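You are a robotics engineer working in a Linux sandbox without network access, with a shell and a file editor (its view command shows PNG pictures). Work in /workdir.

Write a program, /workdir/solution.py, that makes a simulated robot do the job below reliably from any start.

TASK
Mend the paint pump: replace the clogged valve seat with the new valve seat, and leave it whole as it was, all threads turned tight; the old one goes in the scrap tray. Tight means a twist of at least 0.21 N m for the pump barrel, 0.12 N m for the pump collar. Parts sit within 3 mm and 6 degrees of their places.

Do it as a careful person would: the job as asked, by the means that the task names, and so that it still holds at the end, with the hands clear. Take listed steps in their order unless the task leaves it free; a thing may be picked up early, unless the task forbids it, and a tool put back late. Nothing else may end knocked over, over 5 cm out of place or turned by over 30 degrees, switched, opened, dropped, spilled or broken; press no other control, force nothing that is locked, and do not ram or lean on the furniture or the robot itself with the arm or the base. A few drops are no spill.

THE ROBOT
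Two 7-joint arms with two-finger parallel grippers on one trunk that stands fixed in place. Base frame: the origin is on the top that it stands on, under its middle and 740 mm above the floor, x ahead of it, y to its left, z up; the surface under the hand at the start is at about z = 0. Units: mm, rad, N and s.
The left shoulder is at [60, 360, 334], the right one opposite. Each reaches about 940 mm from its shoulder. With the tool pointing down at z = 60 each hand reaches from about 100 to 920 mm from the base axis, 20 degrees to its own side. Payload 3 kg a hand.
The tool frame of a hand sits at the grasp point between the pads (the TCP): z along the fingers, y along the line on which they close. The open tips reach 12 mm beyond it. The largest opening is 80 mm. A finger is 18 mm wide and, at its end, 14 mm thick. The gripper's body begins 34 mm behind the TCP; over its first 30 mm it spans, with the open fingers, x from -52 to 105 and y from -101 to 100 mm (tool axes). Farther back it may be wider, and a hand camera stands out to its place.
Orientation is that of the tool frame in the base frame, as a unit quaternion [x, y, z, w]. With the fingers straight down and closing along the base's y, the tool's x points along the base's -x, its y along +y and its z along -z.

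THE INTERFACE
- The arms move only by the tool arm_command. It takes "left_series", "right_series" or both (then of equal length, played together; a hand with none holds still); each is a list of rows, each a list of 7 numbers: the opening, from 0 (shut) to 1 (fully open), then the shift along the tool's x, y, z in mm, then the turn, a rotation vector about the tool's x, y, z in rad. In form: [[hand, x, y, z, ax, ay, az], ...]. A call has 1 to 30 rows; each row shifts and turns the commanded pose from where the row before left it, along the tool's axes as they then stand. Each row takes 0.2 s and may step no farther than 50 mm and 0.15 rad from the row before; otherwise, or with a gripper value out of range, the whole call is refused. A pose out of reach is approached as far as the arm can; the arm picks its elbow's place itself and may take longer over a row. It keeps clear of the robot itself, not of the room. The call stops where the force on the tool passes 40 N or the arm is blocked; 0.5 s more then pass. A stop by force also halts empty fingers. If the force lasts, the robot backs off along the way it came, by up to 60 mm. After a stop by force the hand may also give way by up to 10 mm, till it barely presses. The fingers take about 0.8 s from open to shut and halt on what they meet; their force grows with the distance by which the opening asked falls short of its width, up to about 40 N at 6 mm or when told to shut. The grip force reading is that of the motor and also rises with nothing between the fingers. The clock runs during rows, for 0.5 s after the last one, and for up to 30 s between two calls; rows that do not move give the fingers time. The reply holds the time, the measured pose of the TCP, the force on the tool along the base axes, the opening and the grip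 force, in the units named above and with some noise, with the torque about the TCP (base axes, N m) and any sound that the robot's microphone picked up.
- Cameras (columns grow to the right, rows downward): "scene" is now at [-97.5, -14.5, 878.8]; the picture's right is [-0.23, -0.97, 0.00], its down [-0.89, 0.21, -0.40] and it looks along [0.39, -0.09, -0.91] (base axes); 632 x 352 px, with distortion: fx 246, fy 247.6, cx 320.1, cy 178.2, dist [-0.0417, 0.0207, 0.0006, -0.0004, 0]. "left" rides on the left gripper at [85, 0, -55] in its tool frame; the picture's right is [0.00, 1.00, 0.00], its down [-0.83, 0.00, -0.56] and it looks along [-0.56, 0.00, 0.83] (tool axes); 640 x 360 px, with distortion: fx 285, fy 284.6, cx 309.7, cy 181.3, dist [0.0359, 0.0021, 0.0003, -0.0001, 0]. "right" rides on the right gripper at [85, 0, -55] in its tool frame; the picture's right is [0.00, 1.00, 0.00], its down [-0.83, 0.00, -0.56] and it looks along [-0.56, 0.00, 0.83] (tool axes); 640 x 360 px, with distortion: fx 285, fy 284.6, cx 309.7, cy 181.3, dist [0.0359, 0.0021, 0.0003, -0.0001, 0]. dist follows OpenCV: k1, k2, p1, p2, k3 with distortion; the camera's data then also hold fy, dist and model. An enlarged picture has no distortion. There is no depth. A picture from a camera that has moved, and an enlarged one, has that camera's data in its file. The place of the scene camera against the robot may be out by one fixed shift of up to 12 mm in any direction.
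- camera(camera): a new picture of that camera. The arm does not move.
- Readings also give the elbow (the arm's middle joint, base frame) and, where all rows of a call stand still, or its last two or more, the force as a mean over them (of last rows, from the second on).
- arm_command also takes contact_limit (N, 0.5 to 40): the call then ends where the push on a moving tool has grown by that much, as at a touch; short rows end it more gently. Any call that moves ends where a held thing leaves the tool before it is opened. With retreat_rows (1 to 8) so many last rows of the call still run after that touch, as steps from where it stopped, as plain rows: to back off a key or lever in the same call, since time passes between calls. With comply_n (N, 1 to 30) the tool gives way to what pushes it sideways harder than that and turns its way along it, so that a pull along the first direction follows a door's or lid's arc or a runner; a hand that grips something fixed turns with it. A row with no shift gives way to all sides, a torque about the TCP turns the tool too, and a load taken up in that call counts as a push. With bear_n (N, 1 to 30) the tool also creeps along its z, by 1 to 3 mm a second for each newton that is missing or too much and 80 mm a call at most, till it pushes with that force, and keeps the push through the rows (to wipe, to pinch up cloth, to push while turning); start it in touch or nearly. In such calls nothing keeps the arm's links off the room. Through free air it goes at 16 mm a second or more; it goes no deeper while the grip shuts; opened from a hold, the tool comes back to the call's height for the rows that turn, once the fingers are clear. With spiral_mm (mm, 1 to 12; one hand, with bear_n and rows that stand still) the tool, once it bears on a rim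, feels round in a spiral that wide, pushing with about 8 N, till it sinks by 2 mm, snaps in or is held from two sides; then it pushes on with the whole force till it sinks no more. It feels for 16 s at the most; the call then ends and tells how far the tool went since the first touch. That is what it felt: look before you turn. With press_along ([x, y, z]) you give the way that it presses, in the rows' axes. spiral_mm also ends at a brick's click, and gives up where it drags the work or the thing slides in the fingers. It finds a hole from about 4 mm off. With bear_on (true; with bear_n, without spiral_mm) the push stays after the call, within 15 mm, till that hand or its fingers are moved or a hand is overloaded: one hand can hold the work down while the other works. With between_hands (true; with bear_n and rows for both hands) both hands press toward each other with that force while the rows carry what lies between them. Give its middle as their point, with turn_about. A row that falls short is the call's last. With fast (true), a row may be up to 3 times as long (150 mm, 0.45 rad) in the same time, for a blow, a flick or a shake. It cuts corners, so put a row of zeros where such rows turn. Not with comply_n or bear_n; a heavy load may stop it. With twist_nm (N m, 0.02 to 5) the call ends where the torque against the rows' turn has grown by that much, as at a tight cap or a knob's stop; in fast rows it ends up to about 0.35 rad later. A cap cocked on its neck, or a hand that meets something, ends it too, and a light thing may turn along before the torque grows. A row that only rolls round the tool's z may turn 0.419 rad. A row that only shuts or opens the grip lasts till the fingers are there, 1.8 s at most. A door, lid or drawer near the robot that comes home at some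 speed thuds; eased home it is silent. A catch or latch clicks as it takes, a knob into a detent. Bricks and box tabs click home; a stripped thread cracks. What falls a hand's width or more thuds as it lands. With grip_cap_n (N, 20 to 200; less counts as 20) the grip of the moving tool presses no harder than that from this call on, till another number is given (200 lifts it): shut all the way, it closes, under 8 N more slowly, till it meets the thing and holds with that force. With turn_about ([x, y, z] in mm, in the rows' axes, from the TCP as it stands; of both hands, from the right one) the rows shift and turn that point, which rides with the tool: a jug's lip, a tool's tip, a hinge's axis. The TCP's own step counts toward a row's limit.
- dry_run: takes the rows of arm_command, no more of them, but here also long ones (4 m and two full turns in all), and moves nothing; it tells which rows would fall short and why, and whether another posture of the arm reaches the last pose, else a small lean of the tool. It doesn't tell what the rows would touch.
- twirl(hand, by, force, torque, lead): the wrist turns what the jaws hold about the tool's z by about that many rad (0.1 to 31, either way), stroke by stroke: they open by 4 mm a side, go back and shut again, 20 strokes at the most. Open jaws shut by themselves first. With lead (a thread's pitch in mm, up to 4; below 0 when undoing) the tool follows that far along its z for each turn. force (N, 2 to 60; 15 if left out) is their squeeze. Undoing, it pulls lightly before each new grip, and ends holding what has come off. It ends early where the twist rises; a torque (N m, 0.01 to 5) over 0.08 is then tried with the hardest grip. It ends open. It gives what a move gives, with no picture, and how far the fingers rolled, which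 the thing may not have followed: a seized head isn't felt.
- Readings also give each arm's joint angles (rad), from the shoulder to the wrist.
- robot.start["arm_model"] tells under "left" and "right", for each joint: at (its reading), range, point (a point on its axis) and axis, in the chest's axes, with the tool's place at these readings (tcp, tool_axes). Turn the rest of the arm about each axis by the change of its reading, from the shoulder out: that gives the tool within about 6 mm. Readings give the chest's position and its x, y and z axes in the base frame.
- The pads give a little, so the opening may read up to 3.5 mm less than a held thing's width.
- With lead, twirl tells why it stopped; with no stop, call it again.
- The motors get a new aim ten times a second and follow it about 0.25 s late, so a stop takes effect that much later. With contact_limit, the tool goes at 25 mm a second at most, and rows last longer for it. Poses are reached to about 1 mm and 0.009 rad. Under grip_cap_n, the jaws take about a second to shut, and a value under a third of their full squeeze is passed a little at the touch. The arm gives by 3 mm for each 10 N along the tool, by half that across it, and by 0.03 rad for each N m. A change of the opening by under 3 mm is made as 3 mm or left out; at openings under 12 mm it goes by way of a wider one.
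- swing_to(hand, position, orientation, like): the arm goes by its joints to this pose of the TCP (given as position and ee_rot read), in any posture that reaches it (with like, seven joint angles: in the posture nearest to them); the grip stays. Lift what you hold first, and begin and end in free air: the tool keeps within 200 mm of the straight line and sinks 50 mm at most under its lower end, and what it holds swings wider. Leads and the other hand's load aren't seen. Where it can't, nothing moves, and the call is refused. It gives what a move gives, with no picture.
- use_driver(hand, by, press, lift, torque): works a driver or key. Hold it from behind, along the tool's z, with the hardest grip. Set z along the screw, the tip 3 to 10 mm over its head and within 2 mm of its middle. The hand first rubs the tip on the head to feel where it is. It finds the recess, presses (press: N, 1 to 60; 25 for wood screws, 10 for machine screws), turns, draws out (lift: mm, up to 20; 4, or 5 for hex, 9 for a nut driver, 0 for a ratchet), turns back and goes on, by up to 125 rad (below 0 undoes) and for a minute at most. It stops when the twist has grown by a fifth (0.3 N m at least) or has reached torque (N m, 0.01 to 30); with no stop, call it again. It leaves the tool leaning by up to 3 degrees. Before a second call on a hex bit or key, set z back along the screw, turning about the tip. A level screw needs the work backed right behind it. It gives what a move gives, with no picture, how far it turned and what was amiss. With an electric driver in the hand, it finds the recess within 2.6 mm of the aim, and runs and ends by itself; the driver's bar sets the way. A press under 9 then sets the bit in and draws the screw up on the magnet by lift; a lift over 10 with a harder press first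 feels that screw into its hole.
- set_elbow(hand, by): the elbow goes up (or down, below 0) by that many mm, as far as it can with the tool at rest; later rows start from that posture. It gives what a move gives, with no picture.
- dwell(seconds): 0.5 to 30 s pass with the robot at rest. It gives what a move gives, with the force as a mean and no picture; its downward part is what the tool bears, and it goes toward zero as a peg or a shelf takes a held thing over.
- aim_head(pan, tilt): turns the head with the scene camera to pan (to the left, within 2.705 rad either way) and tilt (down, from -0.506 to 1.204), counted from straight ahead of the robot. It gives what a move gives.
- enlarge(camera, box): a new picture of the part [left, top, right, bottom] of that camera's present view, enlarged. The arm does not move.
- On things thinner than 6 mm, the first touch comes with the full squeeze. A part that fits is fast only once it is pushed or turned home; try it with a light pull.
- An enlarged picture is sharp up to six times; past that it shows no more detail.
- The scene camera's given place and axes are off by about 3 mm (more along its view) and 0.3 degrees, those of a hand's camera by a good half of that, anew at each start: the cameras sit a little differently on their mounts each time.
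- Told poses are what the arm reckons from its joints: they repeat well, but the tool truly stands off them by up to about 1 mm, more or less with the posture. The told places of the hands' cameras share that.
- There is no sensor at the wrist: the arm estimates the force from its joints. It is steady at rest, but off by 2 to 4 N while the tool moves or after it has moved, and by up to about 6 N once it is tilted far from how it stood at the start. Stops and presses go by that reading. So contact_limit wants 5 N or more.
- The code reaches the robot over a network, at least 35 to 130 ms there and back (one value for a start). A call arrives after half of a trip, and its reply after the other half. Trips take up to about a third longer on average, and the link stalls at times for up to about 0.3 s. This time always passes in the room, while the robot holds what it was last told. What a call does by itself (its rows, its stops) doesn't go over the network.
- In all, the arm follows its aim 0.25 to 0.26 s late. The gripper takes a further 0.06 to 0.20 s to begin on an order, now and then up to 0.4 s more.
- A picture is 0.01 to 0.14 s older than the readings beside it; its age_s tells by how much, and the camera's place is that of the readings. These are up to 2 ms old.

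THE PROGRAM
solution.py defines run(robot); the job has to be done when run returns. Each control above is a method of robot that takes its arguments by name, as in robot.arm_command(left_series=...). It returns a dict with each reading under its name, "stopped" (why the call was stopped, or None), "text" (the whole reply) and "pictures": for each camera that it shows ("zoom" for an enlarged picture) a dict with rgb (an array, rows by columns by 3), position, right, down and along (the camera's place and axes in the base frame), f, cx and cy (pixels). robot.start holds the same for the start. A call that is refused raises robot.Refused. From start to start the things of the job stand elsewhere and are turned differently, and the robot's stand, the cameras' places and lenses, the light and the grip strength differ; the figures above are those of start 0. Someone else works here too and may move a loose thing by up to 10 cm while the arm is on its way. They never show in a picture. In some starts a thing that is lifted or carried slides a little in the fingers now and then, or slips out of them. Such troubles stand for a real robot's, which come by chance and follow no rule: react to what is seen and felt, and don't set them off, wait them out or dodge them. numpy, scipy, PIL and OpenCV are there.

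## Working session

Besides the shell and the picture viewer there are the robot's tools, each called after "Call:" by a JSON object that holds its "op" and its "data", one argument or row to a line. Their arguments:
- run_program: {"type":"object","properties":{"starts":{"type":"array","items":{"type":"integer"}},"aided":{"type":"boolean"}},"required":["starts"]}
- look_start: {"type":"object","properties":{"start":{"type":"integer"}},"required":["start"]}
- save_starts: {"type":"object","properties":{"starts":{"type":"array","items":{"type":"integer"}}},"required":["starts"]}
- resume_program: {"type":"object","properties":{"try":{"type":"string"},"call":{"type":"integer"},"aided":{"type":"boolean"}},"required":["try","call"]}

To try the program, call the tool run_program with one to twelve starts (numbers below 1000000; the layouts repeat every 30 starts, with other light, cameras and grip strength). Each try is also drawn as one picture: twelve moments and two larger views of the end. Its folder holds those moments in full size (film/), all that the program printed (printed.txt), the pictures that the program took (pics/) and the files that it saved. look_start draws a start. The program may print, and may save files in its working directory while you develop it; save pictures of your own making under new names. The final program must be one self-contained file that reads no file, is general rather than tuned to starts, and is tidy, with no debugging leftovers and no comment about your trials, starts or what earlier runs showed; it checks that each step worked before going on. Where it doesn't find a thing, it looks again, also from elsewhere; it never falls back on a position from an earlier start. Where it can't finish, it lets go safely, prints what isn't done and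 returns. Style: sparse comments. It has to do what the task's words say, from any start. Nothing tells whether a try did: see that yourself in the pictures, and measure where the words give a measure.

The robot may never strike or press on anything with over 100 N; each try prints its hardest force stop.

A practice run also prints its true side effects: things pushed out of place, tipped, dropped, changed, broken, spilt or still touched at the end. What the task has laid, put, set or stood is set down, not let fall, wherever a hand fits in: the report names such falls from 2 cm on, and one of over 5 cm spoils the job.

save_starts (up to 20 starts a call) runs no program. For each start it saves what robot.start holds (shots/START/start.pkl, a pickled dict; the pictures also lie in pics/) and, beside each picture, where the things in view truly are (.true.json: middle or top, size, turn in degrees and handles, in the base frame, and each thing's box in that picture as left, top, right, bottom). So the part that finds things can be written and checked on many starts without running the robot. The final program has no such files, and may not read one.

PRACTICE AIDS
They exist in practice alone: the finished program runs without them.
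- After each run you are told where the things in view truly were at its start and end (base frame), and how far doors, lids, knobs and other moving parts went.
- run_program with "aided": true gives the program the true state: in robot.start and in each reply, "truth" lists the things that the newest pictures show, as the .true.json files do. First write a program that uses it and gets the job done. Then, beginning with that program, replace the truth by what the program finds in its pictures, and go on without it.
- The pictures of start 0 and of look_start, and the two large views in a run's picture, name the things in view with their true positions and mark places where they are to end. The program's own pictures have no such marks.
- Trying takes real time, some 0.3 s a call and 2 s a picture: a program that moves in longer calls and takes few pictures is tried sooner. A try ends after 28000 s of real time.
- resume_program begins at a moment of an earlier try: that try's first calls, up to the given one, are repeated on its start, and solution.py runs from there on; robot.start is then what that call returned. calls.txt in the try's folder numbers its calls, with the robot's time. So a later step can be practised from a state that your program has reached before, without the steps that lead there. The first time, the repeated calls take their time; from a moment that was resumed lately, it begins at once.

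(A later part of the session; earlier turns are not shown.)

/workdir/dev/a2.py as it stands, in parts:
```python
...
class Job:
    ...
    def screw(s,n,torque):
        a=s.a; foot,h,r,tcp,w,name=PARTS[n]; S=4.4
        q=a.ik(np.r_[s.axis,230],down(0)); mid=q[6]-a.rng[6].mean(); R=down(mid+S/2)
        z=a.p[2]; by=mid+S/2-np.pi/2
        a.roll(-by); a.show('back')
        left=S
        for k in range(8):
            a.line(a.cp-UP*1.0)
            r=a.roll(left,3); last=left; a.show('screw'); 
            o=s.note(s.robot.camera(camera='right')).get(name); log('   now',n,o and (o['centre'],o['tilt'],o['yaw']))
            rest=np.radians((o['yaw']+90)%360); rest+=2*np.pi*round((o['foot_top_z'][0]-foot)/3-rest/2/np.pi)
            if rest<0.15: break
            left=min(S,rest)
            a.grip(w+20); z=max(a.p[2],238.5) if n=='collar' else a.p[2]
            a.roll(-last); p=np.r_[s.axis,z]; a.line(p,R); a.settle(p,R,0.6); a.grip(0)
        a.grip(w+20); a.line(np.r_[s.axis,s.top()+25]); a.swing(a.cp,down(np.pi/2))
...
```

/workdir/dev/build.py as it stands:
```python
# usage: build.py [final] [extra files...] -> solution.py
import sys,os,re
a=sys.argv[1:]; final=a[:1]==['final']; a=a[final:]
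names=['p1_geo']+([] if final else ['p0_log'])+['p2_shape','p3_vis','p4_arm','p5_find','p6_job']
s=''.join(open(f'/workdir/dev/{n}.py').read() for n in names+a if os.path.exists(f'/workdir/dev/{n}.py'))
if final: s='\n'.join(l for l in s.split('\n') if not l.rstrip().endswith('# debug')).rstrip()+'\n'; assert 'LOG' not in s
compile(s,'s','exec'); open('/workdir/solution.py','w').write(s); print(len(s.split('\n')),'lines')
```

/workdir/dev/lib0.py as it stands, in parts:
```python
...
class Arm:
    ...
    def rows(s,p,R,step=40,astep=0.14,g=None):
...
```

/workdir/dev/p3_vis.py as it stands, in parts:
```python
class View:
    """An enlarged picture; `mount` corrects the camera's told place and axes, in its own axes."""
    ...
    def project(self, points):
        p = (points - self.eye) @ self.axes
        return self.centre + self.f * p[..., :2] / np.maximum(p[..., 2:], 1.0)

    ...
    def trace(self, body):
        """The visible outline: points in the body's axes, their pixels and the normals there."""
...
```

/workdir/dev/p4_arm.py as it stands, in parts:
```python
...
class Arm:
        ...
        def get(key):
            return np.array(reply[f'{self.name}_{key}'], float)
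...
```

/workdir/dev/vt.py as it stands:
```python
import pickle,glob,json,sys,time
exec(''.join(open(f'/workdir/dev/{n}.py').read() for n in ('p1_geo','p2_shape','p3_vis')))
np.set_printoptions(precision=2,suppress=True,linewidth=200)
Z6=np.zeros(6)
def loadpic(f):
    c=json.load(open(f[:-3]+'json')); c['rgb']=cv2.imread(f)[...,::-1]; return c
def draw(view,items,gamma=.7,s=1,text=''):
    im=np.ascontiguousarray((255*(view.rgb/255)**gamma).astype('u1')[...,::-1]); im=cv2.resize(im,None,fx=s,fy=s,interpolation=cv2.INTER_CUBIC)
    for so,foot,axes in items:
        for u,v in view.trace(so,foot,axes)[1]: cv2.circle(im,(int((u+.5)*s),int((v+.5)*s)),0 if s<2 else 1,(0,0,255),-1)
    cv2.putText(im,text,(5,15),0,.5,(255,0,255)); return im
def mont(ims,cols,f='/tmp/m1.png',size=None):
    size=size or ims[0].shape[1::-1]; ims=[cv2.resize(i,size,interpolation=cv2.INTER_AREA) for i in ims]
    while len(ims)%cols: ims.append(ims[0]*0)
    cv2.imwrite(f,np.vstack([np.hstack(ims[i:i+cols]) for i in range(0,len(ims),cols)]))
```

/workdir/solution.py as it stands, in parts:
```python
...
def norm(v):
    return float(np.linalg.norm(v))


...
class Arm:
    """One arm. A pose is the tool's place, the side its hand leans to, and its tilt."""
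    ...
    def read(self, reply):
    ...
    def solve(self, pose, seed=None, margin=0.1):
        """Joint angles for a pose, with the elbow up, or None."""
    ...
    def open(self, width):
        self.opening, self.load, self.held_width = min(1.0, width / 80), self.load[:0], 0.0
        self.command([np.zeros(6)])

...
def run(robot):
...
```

```bash
cd /workdir && cat > dev/fake.py <<'E'
"""Kinematic stand-in to catch crashes. usage: fake.py starts..."""
import pickle,json,sys,numpy as np,time,importlib.util,os,traceback
from scipy.spatial.transform import Rotation as Rot
spec=importlib.util.spec_from_file_location('sol','/workdir/solution.py'); S=importlib.util.module_from_spec(spec); spec.loader.exec_module(S)
os.makedirs('/tmp/fake',exist_ok=True); os.chdir('/tmp/fake')
class Fake:
    class Refused(Exception): pass
    def __init__(s,n):
        s.start=pickle.load(open(f'/workdir/shots/{n}/start.pkl','rb')); s.start['truth']=json.load(open(f'/workdir/shots/{n}/pics/000_scene.true.json'))['things']
        s.r=dict(s.start); s.r['text']=''; s.n=0; s.A={}; s.A={k:S.Arm(s,k) for k in ('left','right')}; s.gripw=25
    def arm_command(s,**kw):
        side='left' if 'left_series' in kw else 'right'; rows=kw[side+'_series']; a=s.A[side]; assert len(rows)<=30
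        p,R,q=a.p,a.axes,a.joints
        for w in rows:
            assert np.linalg.norm(w[1:4])<=50 and np.linalg.norm(w[4:])<=.15,w
            p=p+R@np.array(w[1:4]); R=R@Rot.from_rotvec(w[4:]).as_matrix()
            s.r.update({side+'_position':p.tolist(),side+'_ee_rot':Rot.from_matrix(R).as_quat().tolist()}); a.read(s.r)
            q2=a.solve(a.pose,q,0)
            if q2 is None: print('no ik',side,a.pose)
            else: q=q2
        s.r.update({side+'_grip_width':rows[-1][0]*80 or s.gripw,side+'_joint angles':q.tolist(),'time_s':s.r['time_s']+.2*len(rows)+.6}); a.read(s.r); s.n+=1
        return dict(s.r)
    def pic(s,camera):
        p=dict(s.start['pictures'][camera])
        if camera in s.A:
            a=s.A[camera]; L=a.lens; p.update(position=a.p+a.axes@L.eye,right=a.axes@L.axes[:,0],down=a.axes@L.axes[:,1],along=a.axes@L.axes[:,2])
        return p
    def camera(s,camera): return dict(s.r,pictures={camera:s.pic(camera)})
    def enlarge(s,camera,box): return dict(s.r,pictures={'zoom':s.pic(camera)})
    def aim_head(s,**kw): return dict(s.r)
    def dwell(s,**kw): return dict(s.r)
if __name__=='__main__':
  for n in map(int,sys.argv[1:]):
    for f in ('log.txt','shots.pkl'):
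        if os.path.exists(f): os.remove(f)
    f=Fake(n); t=time.time()
    try: S.run(f); print(n,'ok calls',f.n,'sim',round(f.r['time_s']),'cpu',round(time.time()-t,1),[l for l in open('log.txt') if 'FAIL' in l])
    except Exception as e: print(n,'ERR',traceback.format_exc()[-700:])
E
python3 dev/fake.py 0 1 2 3 4 5 6 7 8 9 10 11; cut -c1-170 /tmp/fake/log.txt | grep travel
```

```text
0 ok calls 17 sim 63 cpu 0.8 []
1 ok calls 17 sim 63 cpu 0.8 []
2 ok calls 17 sim 64 cpu 0.8 []
3 ok calls 19 sim 66 cpu 0.7 []
4 ok calls 19 sim 66 cpu 0.8 []
5 ok calls 17 sim 64 cpu 0.8 []
6 ok calls 19 sim 66 cpu 0.8 []
7 ok calls 19 sim 65 cpu 0.8 []
8 ok calls 17 sim 64 cpu 0.8 []
9 ok calls 17 sim 64 cpu 0.8 []
10 ok calls 18 sim 71 cpu 0.8 []
11 ok calls 17 sim 63 cpu 0.7 []
   2.8 travel cpu 0.0301358699798584 [-0.61 -0.64 -0.17  2.36 -0.11  1.41  0.05] [-0.84 -0.63 -0.    2.36 -0.    1.41 -0.06]
   7.4 travel cpu 0.0491330623626709 [-0.71 -0.63 -0.1   2.36 -0.06  1.41  0.  ] [-0.84 -0.63 -0.    2.36 -0.    1.41 -0.06]
  16.0 travel 0.07836723327636719 [ 0.84 -0.6  -0.01  2.68 -0.01  1.06 -3.13] [ 0.84 -0.6  -0.01  2.68 -0.01  1.06 -3.13]
  19.2 travel 0.030923128128051758 [ 0.58 -0.64  0.12  2.57  0.07  1.21 -1.75] [ 0.71 -0.63  0.    2.57 -0.    1.2  -1.68]
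  22.4 travel 0.0322422981262207 [ 0.56 -0.62  0.25  2.67  0.16  1.07 -0.14] [ 0.83 -0.6   0.    2.68  0.    1.06 -0.01]
  25.6 travel 0.03220009803771973 [ 0.61 -0.66  0.28  2.57  0.18  1.22  1.51] [ 0.91 -0.63  0.02  2.57  0.01  1.2   1.67]
  28.8 travel 0.03188014030456543 [ 0.94 -0.46 -0.11  2.57 -0.06  1.03  0.04] [ 0.83 -0.46  0.    2.57  0.    1.03 -0.  ]
  31.0 travel 0.023991107940673828 [ 0.96 -0.33  0.02  2.43 -0.28  1.46 -0.54] [ 1.01 -0.33 -0.02  2.43 -0.29  1.47 -0.53]
  42.0 travel 0.07861685752868652 [ 0.96 -0.07  0.13  2.19  0.01  1.03  1.56] [ 1.09 -0.07  0.    2.19  0.    1.03  1.56]
  45.2 travel 0.029944658279418945 [ 1.12 -0.23 -0.03  2.23 -0.01  1.14  0.  ] [ 1.09 -0.23  0.    2.23  0.    1.14 -0.01]
  48.2 travel 0.027742862701416016 [ 1.14 -0.07 -0.05  2.19 -0.    1.03 -1.56] [ 1.09 -0.07  0.    2.19  0.    1.03 -1.57]
  51.4 travel 0.02950763702392578 [ 1.1   0.01 -0.01  1.96  0.    1.17 -3.14] [ 1.09  0.01  0.    1.96 -0.    1.17 -3.14]
  54.6 travel 0.0293426513671875 [ 1.13 -0.07  0.03  2.18  0.    1.03 -1.49] [ 1.17 -0.07  0.    2.18  0.    1.03 -1.49]
  56.8 travel 0.02402949333190918 [ 1.2   0.16  0.    1.87 -0.3   1.52 -0.59] [ 1.22  0.16 -0.01  1.87 -0.3   1.52 -0.59]
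```

Call:
{"op": "run_program", "data": {
  "starts": [0,1,2,3,4,5,6,7,10,13,16,18],
  "aided": true
}}

```text
start 0: the program crashed; ended at 0 s after 1 calls; force stops 0; side effects: none; picture: runs/019_start0/film.png
truly, at the start (base frame, mm): valve seat middle [371.0, -109.0, 10.0], turned 58.0 degrees; pump barrel middle [350.0, 100.0, 178.0], turned -90.0 degrees; pump collar middle [350.0, 100.0, 222.0], turned -90.0 degrees; pump head middle [350.0, 79.0, 270.0], turned -90.0 degrees; pump scrap top [188.0, -114.0, 4.0], turned -144.0 degrees; leaflet middle [615.0, 11.0, 133.0], turned -88.0 degrees; paint tub middle [350.0, 100.0, 72.0], turned -90.0 degrees
truly, at the end (base frame, mm): valve seat middle [371.0, -109.0, 10.0], turned 58.0 degrees; pump barrel middle [350.0, 100.0, 178.0], turned -90.0 degrees; pump collar middle [350.0, 100.0, 222.0], turned -90.0 degrees; pump head middle [350.0, 79.0, 270.0], turned -90.0 degrees; pump scrap top [188.0, -114.0, 4.0], turned -144.0 degrees; leaflet middle [615.0, 11.0, 133.0], turned -88.0 degrees; paint tub middle [350.0, 100.0, 72.0], turned -90.0 degrees
Traceback (most recent call last):
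  File "solution.py", line 588, in run
    arms=[Arm(robot,n) for n in ('left','right')]
          ~~~^^^^^^^^^
  File "solution.py", line 401, in __init__
    lens = dict(self.read(robot.camera(camera=name))['pictures'][name])
                ~~~~~~~~~^^^^^^^^^^^^^^^^^^^^^^^^^^^
  File "solution.py", line 408, in read
    self.p, self.axes = get('position'), Rotation.from_quat(get('ee_rot')).as_matrix()
                        ~~~^^^^^^^^^^^^
  File "solution.py", line 407, in get
    return np.array(reply[f'{self.name}_{key}'], float)
                    ~~~~~^^^^^^^^^^^^^^^^^^^^^^
KeyError: 'left_position'

start 1: the program crashed; ended at 0 s after 1 calls; force stops 0; side effects: none; picture: runs/019_start1/film.png
truly, at the start (base frame, mm): valve seat middle [119.0, -14.0, 10.0], turned -70.0 degrees; pump barrel middle [300.0, 50.0, 178.0], turned -90.0 degrees; pump collar middle [300.0, 50.0, 222.0], turned -90.0 degrees; pump head middle [300.0, 29.0, 270.0], turned -90.0 degrees; pump scrap top [180.0, -144.0, 4.0], turned -80.0 degrees; leaflet middle [589.0, -190.0, 133.0], turned -90.0 degrees; easel back leg middle [903.0, 250.0, 553.0], turned to -0.0 degrees (shut 0.0, open 30.0); table easel middle [916.0, 398.0, 605.0], turned 175.0 degrees
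truly, at the end (base frame, mm): valve seat middle [119.0, -14.0, 10.0], turned -70.0 degrees; pump barrel middle [300.0, 50.0, 178.0], turned -90.0 degrees; pump collar middle [300.0, 50.0, 222.0], turned -90.0 degrees; pump head middle [300.0, 29.0, 270.0], turned -90.0 degrees; pump scrap top [180.0, -144.0, 4.0], turned -80.0 degrees; leaflet middle [589.0, -190.0, 133.0], turned -90.0 degrees; easel back leg middle [903.0, 250.0, 553.0], turned to -0.0 degrees (shut 0.0, open 30.0); table easel middle [916.0, 398.0, 605.0], turned 175.0 degrees
truly, parts that move: easel back leg turns from 0 (shut) to 30 (open) degrees: -0 at the start, -0 to -0 on the way, -0 at the end
Traceback (most recent call last):
  File "solution.py", line 588, in run
    arms=[Arm(robot,n) for n in ('left','right')]
          ~~~^^^^^^^^^
  File "solution.py", line 401, in __init__
    lens = dict(self.read(robot.camera(camera=name))['pictures'][name])
                ~~~~~~~~~^^^^^^^^^^^^^^^^^^^^^^^^^^^
  File "solution.py", line 408, in read
    self.p, self.axes = get('position'), Rotation.from_quat(get('ee_rot')).as_matrix()
                        ~~~^^^^^^^^^^^^
  File "solution.py", line 407, in get
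    return np.array(reply[f'{self.name}_{key}'], float)
                    ~~~~~^^^^^^^^^^^^^^^^^^^^^^
KeyError: 'left_position'

start 2: the program crashed; ended at 0 s after 1 calls; force stops 0; side effects: none; picture: runs/019_start2/film.png
truly, at the start (base frame, mm): pump barrel middle [250.0, 100.0, 178.0], turned -90.0 degrees; pump collar middle [250.0, 100.0, 222.0], turned -90.0 degrees; pump head middle [250.0, 79.0, 270.0], turned -90.0 degrees; pump scrap top [291.0, -91.0, 4.0], turned -110.0 degrees; leaflet middle [531.0, 25.0, 133.0], turned -94.0 degrees; table easel middle [866.0, 448.0, 605.0], turned 175.0 degrees; easel back leg middle [853.0, 301.0, 553.0], turned to -0.0 degrees (shut 0.0, open 30.0); scrap tray middle [291.0, -91.0, 14.0], turned -110.0 degrees
truly, at the end (base frame, mm): pump barrel middle [250.0, 100.0, 178.0], turned -90.0 degrees; pump collar middle [250.0, 100.0, 222.0], turned -90.0 degrees; pump head middle [250.0, 79.0, 270.0], turned -90.0 degrees; pump scrap top [291.0, -91.0, 4.0], turned -110.0 degrees; leaflet middle [531.0, 25.0, 133.0], turned -94.0 degrees; table easel middle [866.0, 448.0, 605.0], turned 175.0 degrees; easel back leg middle [853.0, 301.0, 553.0], turned to -0.0 degrees (shut 0.0, open 30.0); scrap tray middle [291.0, -91.0, 14.0], turned -110.0 degrees
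truly, parts that move: easel back leg turns from 0 (shut) to 30 (open) degrees: -0 at the start, -0 to -0 on the way, -0 at the end
Traceback (most recent call last):
  File "solution.py", line 588, in run
    arms=[Arm(robot,n) for n in ('left','right')]
          ~~~^^^^^^^^^
  File "solution.py", line 401, in __init__
    lens = dict(self.read(robot.camera(camera=name))['pictures'][name])
                ~~~~~~~~~^^^^^^^^^^^^^^^^^^^^^^^^^^^
  File "solution.py", line 408, in read
    self.p, self.axes = get('position'), Rotation.from_quat(get('ee_rot')).as_matrix()
                        ~~~^^^^^^^^^^^^
  File "solution.py", line 407, in get
    return np.array(reply[f'{self.name}_{key}'], float)
                    ~~~~~^^^^^^^^^^^^^^^^^^^^^^
KeyError: 'left_position'

start 3: the program crashed; ended at 0 s after 1 calls; force stops 0; side effects: none; picture: runs/019_start3/film.png
truly, at the start (base frame, mm): valve seat middle [416.0, 18.0, 10.0], turned 115.0 degrees; pump plunger middle [350.0, 150.0, 236.0], turned -90.0 degrees; pump barrel middle [350.0, 150.0, 178.0], turned -90.0 degrees; pump collar middle [350.0, 150.0, 222.0], turned -90.0 degrees; pump head middle [350.0, 129.0, 270.0], turned -90.0 degrees; pump scrap top [161.0, 1.0, 4.0], turned 46.0 degrees; leaflet middle [604.0, 67.0, 133.0], turned -93.0 degrees; paint tub middle [350.0, 150.0, 72.0], turned -90.0 degrees
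truly, at the end (base frame, mm): valve seat middle [416.0, 18.0, 10.0], turned 115.0 degrees; pump plunger middle [350.0, 150.0, 236.0], turned -90.0 degrees; pump barrel middle [350.0, 150.0, 178.0], turned -90.0 degrees; pump collar middle [350.0, 150.0, 222.0], turned -90.0 degrees; pump head middle [350.0, 129.0, 270.0], turned -90.0 degrees; pump scrap top [161.0, 1.0, 4.0], turned 46.0 degrees; leaflet middle [604.0, 67.0, 133.0], turned -93.0 degrees; paint tub middle [350.0, 150.0, 72.0], turned -90.0 degrees
Traceback (most recent call last):
  File "solution.py", line 588, in run
    arms=[Arm(robot,n) for n in ('left','right')]
          ~~~^^^^^^^^^
  File "solution.py", line 401, in __init__
    lens = dict(self.read(robot.camera(camera=name))['pictures'][name])
                ~~~~~~~~~^^^^^^^^^^^^^^^^^^^^^^^^^^^
  File "solution.py", line 408, in read
    self.p, self.axes = get('position'), Rotation.from_quat(get('ee_rot')).as_matrix()
                        ~~~^^^^^^^^^^^^
  File "solution.py", line 407, in get
    return np.array(reply[f'{self.name}_{key}'], float)
                    ~~~~~^^^^^^^^^^^^^^^^^^^^^^
KeyError: 'left_position'

start 4: the program crashed; ended at 0 s after 1 calls; force stops 0; side effects: none; picture: runs/019_start4/film.png
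truly, at the start (base frame, mm): valve seat middle [331.0, 19.0, 10.0], turned -172.0 degrees; pump barrel middle [300.0, 150.0, 178.0], turned -90.0 degrees; pump collar middle [300.0, 150.0, 222.0], turned -90.0 degrees; pump head middle [300.0, 129.0, 270.0], turned -90.0 degrees; pump scrap top [245.0, -118.0, 4.0], turned -129.0 degrees; leaflet middle [499.0, -31.0, 133.0], turned -89.0 degrees; paint tub middle [300.0, 150.0, 72.0], turned -90.0 degrees; easel back leg middle [903.0, 351.0, 553.0], turned to -0.0 degrees (shut 0.0, open 30.0); table easel middle [916.0, 498.0, 605.0], turned 175.0 degrees
truly, at the end (base frame, mm): valve seat middle [331.0, 19.0, 10.0], turned -172.0 degrees; pump barrel middle [300.0, 150.0, 178.0], turned -90.0 degrees; pump collar middle [300.0, 150.0, 222.0], turned -90.0 degrees; pump head middle [300.0, 129.0, 270.0], turned -90.0 degrees; pump scrap top [245.0, -118.0, 4.0], turned -129.0 degrees; leaflet middle [499.0, -31.0, 133.0], turned -89.0 degrees; paint tub middle [300.0, 150.0, 72.0], turned -90.0 degrees; easel back leg middle [903.0, 351.0, 553.0], turned to -0.0 degrees (shut 0.0, open 30.0); table easel middle [916.0, 498.0, 605.0], turned 175.0 degrees
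truly, parts that move: easel back leg turns from 0 (shut) to 30 (open) degrees: -0 at the start, -0 to -0 on the way, -0 at the end
Traceback (most recent call last):
  File "solution.py", line 588, in run
    arms=[Arm(robot,n) for n in ('left','right')]
          ~~~^^^^^^^^^
  File "solution.py", line 401, in __init__
    lens = dict(self.read(robot.camera(camera=name))['pictures'][name])
                ~~~~~~~~~^^^^^^^^^^^^^^^^^^^^^^^^^^^
  File "solution.py", line 408, in read
    self.p, self.axes = get('position'), Rotation.from_quat(get('ee_rot')).as_matrix()
                        ~~~^^^^^^^^^^^^
  File "solution.py", line 407, in get
    return np.array(reply[f'{self.name}_{key}'], float)
                    ~~~~~^^^^^^^^^^^^^^^^^^^^^^
KeyError: 'left_position'

start 5: the program crashed; ended at 0 s after 1 calls; force stops 0; side effects: none; picture: runs/019_start5/film.png
truly, at the start (base frame, mm): valve seat middle [466.0, -21.0, 10.0], turned 120.0 degrees; pump barrel middle [350.0, 100.0, 178.0], turned -90.0 degrees; pump collar middle [350.0, 100.0, 222.0], turned -90.0 degrees; pump head middle [350.0, 79.0, 270.0], turned -90.0 degrees; pump scrap top [176.0, -73.0, 4.0], turned -69.0 degrees; leaflet middle [630.0, -155.0, 133.0], turned -97.0 degrees; easel back leg middle [953.0, 300.0, 553.0], turned to -0.0 degrees (shut 0.0, open 30.0); paint tub middle [350.0, 100.0, 72.0], turned -90.0 degrees; table easel middle [966.0, 448.0, 605.0], turned 175.0 degrees
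truly, at the end (base frame, mm): valve seat middle [466.0, -21.0, 10.0], turned 120.0 degrees; pump barrel middle [350.0, 100.0, 178.0], turned -90.0 degrees; pump collar middle [350.0, 100.0, 222.0], turned -90.0 degrees; pump head middle [350.0, 79.0, 270.0], turned -90.0 degrees; pump scrap top [176.0, -73.0, 4.0], turned -69.0 degrees; leaflet middle [630.0, -155.0, 133.0], turned -97.0 degrees; easel back leg middle [953.0, 300.0, 553.0], turned to -0.0 degrees (shut 0.0, open 30.0); paint tub middle [350.0, 100.0, 72.0], turned -90.0 degrees; table easel middle [966.0, 448.0, 605.0], turned 175.0 degrees
truly, parts that move: easel back leg turns from 0 (shut) to 30 (open) degrees: -0 at the start, -0 to -0 on the way, -0 at the end
Traceback (most recent call last):
  File "solution.py", line 588, in run
    arms=[Arm(robot,n) for n in ('left','right')]
          ~~~^^^^^^^^^
  File "solution.py", line 401, in __init__
    lens = dict(self.read(robot.camera(camera=name))['pictures'][name])
                ~~~~~~~~~^^^^^^^^^^^^^^^^^^^^^^^^^^^
  File "solution.py", line 408, in read
    self.p, self.axes = get('position'), Rotation.from_quat(get('ee_rot')).as_matrix()
                        ~~~^^^^^^^^^^^^
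  File "solution.py", line 407, in get
    return np.array(reply[f'{self.name}_{key}'], float)
                    ~~~~~^^^^^^^^^^^^^^^^^^^^^^
KeyError: 'left_position'

start 6: the program crashed; ended at 0 s after 1 calls; force stops 0; side effects: none; picture: runs/019_start6/film.png
truly, at the start (base frame, mm): valve seat middle [169.0, 157.0, 10.0], turned 17.0 degrees; pump barrel middle [300.0, 150.0, 178.0], turned -90.0 degrees; pump collar middle [300.0, 150.0, 222.0], turned -90.0 degrees; pump head middle [300.0, 129.0, 270.0], turned -90.0 degrees; pump scrap top [174.0, -61.0, 4.0], turned -166.0 degrees; leaflet middle [562.0, -113.0, 133.0], turned -99.0 degrees
truly, at the end (base frame, mm): valve seat middle [169.0, 157.0, 10.0], turned 17.0 degrees; pump barrel middle [300.0, 150.0, 178.0], turned -90.0 degrees; pump collar middle [300.0, 150.0, 222.0], turned -90.0 degrees; pump head middle [300.0, 129.0, 270.0], turned -90.0 degrees; pump scrap top [174.0, -61.0, 4.0], turned -166.0 degrees; leaflet middle [562.0, -113.0, 133.0], turned -99.0 degrees
Traceback (most recent call last):
  File "solution.py", line 588, in run
    arms=[Arm(robot,n) for n in ('left','right')]
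          ~~~^^^^^^^^^
  File "solution.py", line 401, in __init__
    lens = dict(self.read(robot.camera(camera=name))['pictures'][name])
                ~~~~~~~~~^^^^^^^^^^^^^^^^^^^^^^^^^^^
  File "solution.py", line 408, in read
    self.p, self.axes = get('position'), Rotation.from_quat(get('ee_rot')).as_matrix()
                        ~~~^^^^^^^^^^^^
  File "solution.py", line 407, in get
    return np.array(reply[f'{self.name}_{key}'], float)
                    ~~~~~^^^^^^^^^^^^^^^^^^^^^^
KeyError: 'left_position'

start 7: the program crashed; ended at 0 s after 1 calls; force stops 0; side effects: none; picture: runs/019_start7/film.png
truly, at the start (base frame, mm): valve seat middle [446.0, -45.0, 10.0], turned -130.0 degrees; pump barrel middle [350.0, 150.0, 178.0], turned -90.0 degrees; pump collar middle [350.0, 150.0, 222.0], turned -90.0 degrees; pump head middle [350.0, 129.0, 270.0], turned -90.0 degrees; pump scrap top [358.0, -174.0, 4.0], turned -116.0 degrees; leaflet middle [639.0, -36.0, 133.0], turned -89.0 degrees
truly, at the end (base frame, mm): valve seat middle [446.0, -45.0, 10.0], turned -130.0 degrees; pump barrel middle [350.0, 150.0, 178.0], turned -90.0 degrees; pump collar middle [350.0, 150.0, 222.0], turned -90.0 degrees; pump head middle [350.0, 129.0, 270.0], turned -90.0 degrees; pump scrap top [358.0, -174.0, 4.0], turned -116.0 degrees; leaflet middle [639.0, -36.0, 133.0], turned -89.0 degrees
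Traceback (most recent call last):
  File "solution.py", line 588, in run
    arms=[Arm(robot,n) for n in ('left','right')]
          ~~~^^^^^^^^^
  File "solution.py", line 401, in __init__
    lens = dict(self.read(robot.camera(camera=name))['pictures'][name])
                ~~~~~~~~~^^^^^^^^^^^^^^^^^^^^^^^^^^^
  File "solution.py", line 408, in read
    self.p, self.axes = get('position'), Rotation.from_quat(get('ee_rot')).as_matrix()
                        ~~~^^^^^^^^^^^^
  File "solution.py", line 407, in get
    return np.array(reply[f'{self.name}_{key}'], float)
                    ~~~~~^^^^^^^^^^^^^^^^^^^^^^
KeyError: 'left_position'

start 10: the program crashed; ended at 0 s after 1 calls; force stops 0; side effects: none; picture: runs/019_start10/film.png
truly, at the start (base frame, mm): valve seat middle [116.0, -48.0, 10.0], turned -39.0 degrees; pump barrel middle [200.0, 100.0, 178.0], turned -90.0 degrees; pump collar middle [200.0, 100.0, 222.0], turned -90.0 degrees; pump head middle [200.0, 79.0, 270.0], turned -90.0 degrees; pump scrap top [186.0, -194.0, 4.0], turned -106.0 degrees; leaflet middle [451.0, -212.0, 133.0], turned -94.0 degrees
truly, at the end (base frame, mm): valve seat middle [116.0, -48.0, 10.0], turned -39.0 degrees; pump barrel middle [200.0, 100.0, 178.0], turned -90.0 degrees; pump collar middle [200.0, 100.0, 222.0], turned -90.0 degrees; pump head middle [200.0, 79.0, 270.0], turned -90.0 degrees; pump scrap top [186.0, -194.0, 4.0], turned -106.0 degrees; leaflet middle [451.0, -212.0, 133.0], turned -94.0 degrees
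Traceback (most recent call last):
  File "solution.py", line 588, in run
    arms=[Arm(robot,n) for n in ('left','right')]
          ~~~^^^^^^^^^
  File "solution.py", line 401, in __init__
    lens = dict(self.read(robot.camera(camera=name))['pictures'][name])
                ~~~~~~~~~^^^^^^^^^^^^^^^^^^^^^^^^^^^
  File "solution.py", line 408, in read
    self.p, self.axes = get('position'), Rotation.from_quat(get('ee_rot')).as_matrix()
                        ~~~^^^^^^^^^^^^
  File "solution.py", line 407, in get
    return np.array(reply[f'{self.name}_{key}'], float)
                    ~~~~~^^^^^^^^^^^^^^^^^^^^^^
KeyError: 'left_position'

start 13: the program crashed; ended at 0 s after 1 calls; force stops 0; side effects: none; picture: runs/019_start13/film.png
truly, at the start (base frame, mm): valve seat middle [213.0, 39.0, 10.0], turned 139.0 degrees; pump barrel middle [350.0, 150.0, 178.0], turned -90.0 degrees; pump collar middle [350.0, 150.0, 222.0], turned -90.0 degrees; pump head middle [350.0, 129.0, 270.0], turned -90.0 degrees; pump scrap top [148.0, -90.0, 4.0], turned -5.0 degrees; leaflet middle [602.0, -3.0, 133.0], turned -79.0 degrees
truly, at the end (base frame, mm): valve seat middle [213.0, 39.0, 10.0], turned 139.0 degrees; pump barrel middle [350.0, 150.0, 178.0], turned -90.0 degrees; pump collar middle [350.0, 150.0, 222.0], turned -90.0 degrees; pump head middle [350.0, 129.0, 270.0], turned -90.0 degrees; pump scrap top [148.0, -90.0, 4.0], turned -5.0 degrees; leaflet middle [602.0, -3.0, 133.0], turned -79.0 degrees
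Traceback (most recent call last):
  File "solution.py", line 588, in run
    arms=[Arm(robot,n) for n in ('left','right')]
          ~~~^^^^^^^^^
  File "solution.py", line 401, in __init__
    lens = dict(self.read(robot.camera(camera=name))['pictures'][name])
                ~~~~~~~~~^^^^^^^^^^^^^^^^^^^^^^^^^^^
  File "solution.py", line 408, in read
    self.p, self.axes = get('position'), Rotation.from_quat(get('ee_rot')).as_matrix()
                        ~~~^^^^^^^^^^^^
  File "solution.py", line 407, in get
    return np.array(reply[f'{self.name}_{key}'], float)
                    ~~~~~^^^^^^^^^^^^^^^^^^^^^^
KeyError: 'left_position'

start 16: the program crashed; ended at 0 s after 1 calls; force stops 0; side effects: none; picture: runs/019_start16/film.png
truly, at the start (base frame, mm): valve seat middle [134.0, -16.0, 10.0], turned -70.0 degrees; pump barrel middle [250.0, 100.0, 178.0], turned -90.0 degrees; pump collar middle [250.0, 100.0, 222.0], turned -90.0 degrees; pump head middle [250.0, 79.0, 270.0], turned -90.0 degrees; pump scrap top [216.0, -154.0, 4.0], turned 57.0 degrees; easel back leg middle [853.0, 301.0, 553.0], turned to -0.0 degrees (shut 0.0, open 30.0); leaflet middle [461.0, -194.0, 133.0], turned -94.0 degrees; table easel middle [866.0, 448.0, 605.0], turned 175.0 degrees
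truly, at the end (base frame, mm): valve seat middle [134.0, -16.0, 10.0], turned -70.0 degrees; pump barrel middle [250.0, 100.0, 178.0], turned -90.0 degrees; pump collar middle [250.0, 100.0, 222.0], turned -90.0 degrees; pump head middle [250.0, 79.0, 270.0], turned -90.0 degrees; pump scrap top [216.0, -154.0, 4.0], turned 57.0 degrees; easel back leg middle [853.0, 301.0, 553.0], turned to -0.0 degrees (shut 0.0, open 30.0); leaflet middle [461.0, -194.0, 133.0], turned -94.0 degrees; table easel middle [866.0, 448.0, 605.0], turned 175.0 degrees
truly, parts that move: easel back leg turns from 0 (shut) to 30 (open) degrees: -0 at the start, -0 to -0 on the way, -0 at the end
Traceback (most recent call last):
  File "solution.py", line 588, in run
    arms=[Arm(robot,n) for n in ('left','right')]
          ~~~^^^^^^^^^
  File "solution.py", line 401, in __init__
    lens = dict(self.read(robot.camera(camera=name))['pictures'][name])
                ~~~~~~~~~^^^^^^^^^^^^^^^^^^^^^^^^^^^
  File "solution.py", line 408, in read
    self.p, self.axes = get('position'), Rotation.from_quat(get('ee_rot')).as_matrix()
                        ~~~^^^^^^^^^^^^
  File "solution.py", line 407, in get
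    return np.array(reply[f'{self.name}_{key}'], float)
                    ~~~~~^^^^^^^^^^^^^^^^^^^^^^
KeyError: 'left_position'

start 18: the program crashed; ended at 0 s after 1 calls; force stops 0; side effects: none; picture: runs/019_start18/film.png
truly, at the start (base frame, mm): valve seat middle [318.0, 24.0, 10.0], turned -119.0 degrees; pump barrel middle [300.0, 150.0, 178.0], turned -90.0 degrees; pump collar middle [300.0, 150.0, 222.0], turned -90.0 degrees; pump head middle [300.0, 129.0, 270.0], turned -90.0 degrees; pump scrap top [165.0, -95.0, 4.0], turned -118.0 degrees; leaflet middle [557.0, -15.0, 133.0], turned -100.0 degrees; paint tub middle [300.0, 150.0, 72.0], turned -90.0 degrees
truly, at the end (base frame, mm): valve seat middle [318.0, 24.0, 10.0], turned -119.0 degrees; pump barrel middle [300.0, 150.0, 178.0], turned -90.0 degrees; pump collar middle [300.0, 150.0, 222.0], turned -90.0 degrees; pump head middle [300.0, 129.0, 270.0], turned -90.0 degrees; pump scrap top [165.0, -95.0, 4.0], turned -118.0 degrees; leaflet middle [557.0, -15.0, 133.0], turned -100.0 degrees; paint tub middle [300.0, 150.0, 72.0], turned -90.0 degrees
Traceback (most recent call last):
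  File "solution.py", line 588, in run
    arms=[Arm(robot,n) for n in ('left','right')]
          ~~~^^^^^^^^^
  File "solution.py", line 401, in __init__
    lens = dict(self.read(robot.camera(camera=name))['pictures'][name])
                ~~~~~~~~~^^^^^^^^^^^^^^^^^^^^^^^^^^^
  File "solution.py", line 408, in read
    self.p, self.axes = get('position'), Rotation.from_quat(get('ee_rot')).as_matrix()
                        ~~~^^^^^^^^^^^^
  File "solution.py", line 407, in get
    return np.array(reply[f'{self.name}_{key}'], float)
                    ~~~~~^^^^^^^^^^^^^^^^^^^^^^
KeyError: 'left_position'
```

```bash
cd /workdir && rm -rf runs/019_* && python3 - <<'E'
s=open('dev/p4_arm.py').read()
s=s.replace("""        lens = dict(self.read(robot.camera(camera=name))['pictures'][name])
""","""        self.read(robot.start)
        lens = dict(robot.camera(camera=name)['pictures'][name])
""")
open('dev/p4_arm.py','w').write(s)
s=open('dev/fake.py').read()
s=s.replace("return dict(s.r,pictures={camera:s.pic(camera)})","return dict(pictures={camera:s.pic(camera)})").replace("return dict(s.r,pictures={'zoom':s.pic(camera)})","return dict(pictures={'zoom':s.pic(camera)})")
open('dev/fake.py','w').write(s)
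import json
seen=set()
for i in range(20):
  for c in ('scene','left','right'):
    for t in json.load(open(f'shots/{i}/pics/000_{c}.true.json'))['things']:
        if not any(k in t['name'] for k in ('pump','valve','leaflet','tub','tray')) and (t['name'],str(t.get('centre'))) not in seen: seen.add((t['name'],str(t.get('centre')))); print(i,t['name'],t.get('centre'),t.get('size'),t.get('foot_top_z'))
E
python3 dev/build.py x1; python3 dev/fake.py 0
```

```text
1 easel back leg [903.0, 250.0, 553.0] None None
1 table easel [916.0, 398.0, 605.0] [310.0, 187.0, 520.0] [345.0, 865.0]
2 table easel [866.0, 448.0, 605.0] [310.0, 187.0, 520.0] [345.0, 865.0]
2 easel back leg [853.0, 301.0, 553.0] None None
4 easel back leg [903.0, 351.0, 553.0] None None
4 table easel [916.0, 498.0, 605.0] [310.0, 187.0, 520.0] [345.0, 865.0]
5 easel back leg [953.0, 300.0, 553.0] None None
5 table easel [966.0, 448.0, 605.0] [310.0, 187.0, 520.0] [345.0, 865.0]
8 easel back leg [953.0, 301.0, 553.0] None None
613 lines
0 ok calls 17 sim 63 cpu 0.8 []
```

Call:
{"op": "run_program", "data": {
  "starts": [1],
  "aided": true
}}

```text
start 1: the program ran to its end; ended at 71 s after 41 calls; force stops 0; side effects: none; picture: runs/020_start1/film.png
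truly, at the start (base frame, mm): valve seat middle [119.0, -14.0, 10.0], turned -70.0 degrees; pump barrel middle [300.0, 50.0, 178.0], turned -90.0 degrees; pump collar middle [300.0, 50.0, 222.0], turned -90.0 degrees; pump head middle [300.0, 29.0, 270.0], turned -90.0 degrees; pump scrap top [180.0, -144.0, 4.0], turned -80.0 degrees; leaflet middle [589.0, -190.0, 133.0], turned -90.0 degrees; easel back leg middle [903.0, 250.0, 553.0], turned to -0.0 degrees (shut 0.0, open 30.0); table easel middle [916.0, 398.0, 605.0], turned 175.0 degrees
truly, at the end (base frame, mm): valve seat middle [119.0, -14.0, 10.0], turned -70.0 degrees; pump barrel middle [300.0, 50.0, 178.0], turned -90.0 degrees; pump collar middle [300.0, 50.0, 222.0], turned -90.0 degrees; pump head middle [300.0, 29.0, 270.0], turned -90.0 degrees; pump scrap top [180.0, -144.0, 4.0], turned -80.0 degrees
truly, parts that move: easel back leg turns from 0 (shut) to 30 (open) degrees: -0 at the start, -0 to -0 on the way, -0 at the end
```

```bash
cd /workdir && cut -c1-190 runs/020_start1/log.txt | grep -v shot | head -50
cat >> dev/vt.py <<'E'
def shots(run):
    out=[]
    with open(f'/workdir/runs/{run}/shots.pkl','rb') as f:
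        while True:
            try: d=pickle.load(f)
            except EOFError: return out
            d['pic']['rgb']=cv2.imdecode(d['pic']['png'],1); d['T']={t['name']:t for t in d['truth'] or []}; out.append(d)
E
python3 - <<'E'
s=open('/workdir/dev/vt.py').read()
s=s.replace("""    for so,foot,axes in items:
        for u,v in view.trace(so,foot,axes)[1]:""","""    for b in items:
        for u,v in (view.project(b) if isinstance(b,np.ndarray) else view.trace(b)[1]):""").replace("('p1_geo','p2_shape','p3_vis')","('p1_geo','p2_shape','p3_vis','p4_arm','p5_find') if os.path.exists(f'/workdir/dev/{n}.py')").replace("import pickle,","import os,pickle,")
open('/workdir/dev/vt.py','w').write(s)
exec(s)
S=shots('020_start1'); mont([draw(View(d['pic']),[],text=d['cam']+d['tag']) for d in S[:12]],3)
E
```

```text
   3.7     . l n=14 p=[298.9 629.8 450.5] s=[44.9  0.1] w=79.9 f=[ 0.6  0.3 -1.2] tz=-0.15 q3=-0.34  
   3.7 travel cpu 3.7896196842193604 [-0.39 -0.68 -0.34  2.36 -0.21  1.44  0.15] [-0.84 -0.63 -0.    2.36 -0.    1.41 -0.06]
   8.0     . r n=18 p=[ 299.5 -629.6  449.5] s=[-45.   -0.1] w=79.9 f=[ 2.2 -0.7 -1. ] tz=-0.04 q3=-0.37  
   8.0 travel cpu 4.845934867858887 [-0.35 -0.69 -0.37  2.36 -0.23  1.44  0.18] [-0.84 -0.63 -0.    2.36 -0.    1.41 -0.06]
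  16.7     . l n=30 p=[390.8 162.3 346.2] s=[-173.6    0.2] w=79.9 f=[-0.1  0.   0. ] tz=-0.04 q3=-0.32  
  18.9     . l n=8 p=[299.7  49.4 320.9] s=[-232.   -0.] w=79.9 f=[0.9 0.3 0.8] tz=-0.09 q3=-0.33  
  18.9 travel 10.003791093826294 [ 1.26 -0.49 -0.33  2.57 -0.17  1.04 -3.  ] [ 0.92 -0.46 -0.01  2.57 -0.    1.03 -3.13]
  22.3     . l n=13 p=[332.  75. 370.] s=[-142.    -0.1] w=79.9 f=[ 0.   0.6 -0.5] tz=-0.31 q3=-0.09  
  22.3 travel 2.388637065887451 [ 0.91 -0.51 -0.09  2.48 -0.05  1.17 -1.63] [ 0.81 -0.5   0.    2.47 -0.    1.17 -1.67]
  25.7     . l n=13 p=[300.5  50.4 320.7] s=[-52.7   0.4] w=79.9 f=[0.2 0.9 0.2] tz=-0.14 q3=0.24  
  25.7 travel 2.669386863708496 [ 0.66 -0.47  0.24  2.57  0.12  1.05 -0.11] [ 0.91 -0.46  0.    2.57  0.    1.03 -0.01]
  29.1     . l n=13 p=[267.5  25.6 370.6] s=[37.6 -0.2] w=79.9 f=[-0.1  0.3  1.1] tz=-0.35 q3=0.52  
  29.1 travel 3.5841097831726074 [ 0.41 -0.59  0.52  2.47  0.3   1.21  1.41] [ 1.   -0.5   0.01  2.47  0.01  1.17  1.66]
  32.5     . l n=13 p=[323.7  18.5 319. ] s=[-52.7   0.5] w=79.9 f=[ 0.3  0.5 -0.7] tz=-0.15 q3=0.27  
  33.4     . l n=1 p=[324.4  18.4 320.1] s=[-52.5   0.2] w=79.9 f=[-0.4  1.  -1. ] tz=-0.33 q3=0.28  
  33.4 travel 4.254986524581909 [ 0.62 -0.35  0.28  2.46  0.1   1.02 -0.09] [ 0.91 -0.33  0.    2.46  0.    1.01 -0.01]
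  35.8     . l n=8 p=[299.8  50.1 320.2] s=[-97.5  28.2] w=79.9 f=[0.8 0.6 0.2] tz=0.17 q3=0.34  
  35.8 travel 2.518993616104126 [ 0.7  -0.23  0.34  2.32 -0.23  1.43 -0.61] [ 1.08 -0.21 -0.02  2.31 -0.3   1.46 -0.54]
  40.9     . l n=21 p=[298.7 630.1 451.3] s=[45.2 -0.1] w=79.9 f=[0.4 1.2 0.6] tz=-0.07 q3=-0.40  
  41.8     . l n=1 p=[299.9 629.9 450.3] s=[45.  -0.2] w=79.9 f=[0.3 1.2 0.9] tz=-0.09 q3=-0.40  
  47.8     . r n=27 p=[299.7  49.7 318.8] s=[-30.   -0.3] w=79.9 f=[ 1.8 -2.3 -0.2] tz=-0.05 q3=0.70  
  47.8 travel 6.428112268447876 [ 0.31 -0.26  0.7   2.33  0.19  1.03  1.42] [ 1.04 -0.2   0.    2.33  0.    1.01  1.56]
  51.2     . r n=13 p=[280.3  15.2 370.1] s=[60.1 -0.3] w=79.9 f=[ 0.8 -1.7 -0.3] tz=-0.11 q3=0.41  
  51.2 travel 3.266220808029175 [ 0.59 -0.41  0.41  2.36  0.18  1.16 -0.16] [ 1.04 -0.37  0.    2.36  0.    1.15 -0.01]
  54.4     . r n=12 p=[300.5  50.2 319.4] s=[-210.7    0.2] w=79.9 f=[ 1.4 -1.6 -0.3] tz=0.09 q3=0.26  
  54.4 travel 2.513861894607544 [ 0.77 -0.2   0.26  2.33  0.06  1.02 -1.61] [ 1.04 -0.2   0.    2.33  0.    1.01 -1.57]
  57.9     . r n=13 p=[320.2  84.4 370.1] s=[-120.4   -0. ] w=79.9 f=[ 0.9 -1.4 -1.4] tz=0.14 q3=0.16  
  57.9 travel 4.12543511390686 [ 0.88 -0.13  0.16  2.11  0.03  1.15 -3.16] [ 1.04 -0.12 -0.    2.11 -0.    1.15 -3.14]
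  61.3     . r n=13 p=[265.7  70.5 319.8] s=[-210.9   -0.1] w=79.9 f=[ 1.2 -2.2  0.3] tz=-0.05 q3=0.32  
  61.3 travel 3.4197943210601807 [ 0.79 -0.21  0.32  2.33  0.08  1.01 -1.54] [ 1.12 -0.2   0.    2.32  0.    1.01 -1.48]
  63.7     . r n=8 p=[299.5  49.7 319.6] s=[-255.6   28.3] w=79.9 f=[ 0.6 -1.2 -1. ] tz=-0.15 q3=0.46  
  63.7 travel 2.554410457611084 [ 0.71  0.03  0.46  2.04 -0.31  1.48 -0.56] [ 1.18  0.03 -0.01  2.04 -0.3   1.49 -0.57]
  69.9     . r n=27 p=[ 303.1 -629.   453.7] s=[-44.9  -0.2] w=79.9 f=[1.6 0.2 0.1] tz=-0.09 q3=-0.38  
  70.7     . r n=1 p=[ 300.7 -630.2  450. ] s=[-44.8  -0.1] w=79.9 f=[ 0.9 -1.8  1.2] tz=0.05 q3=-0.39  
```

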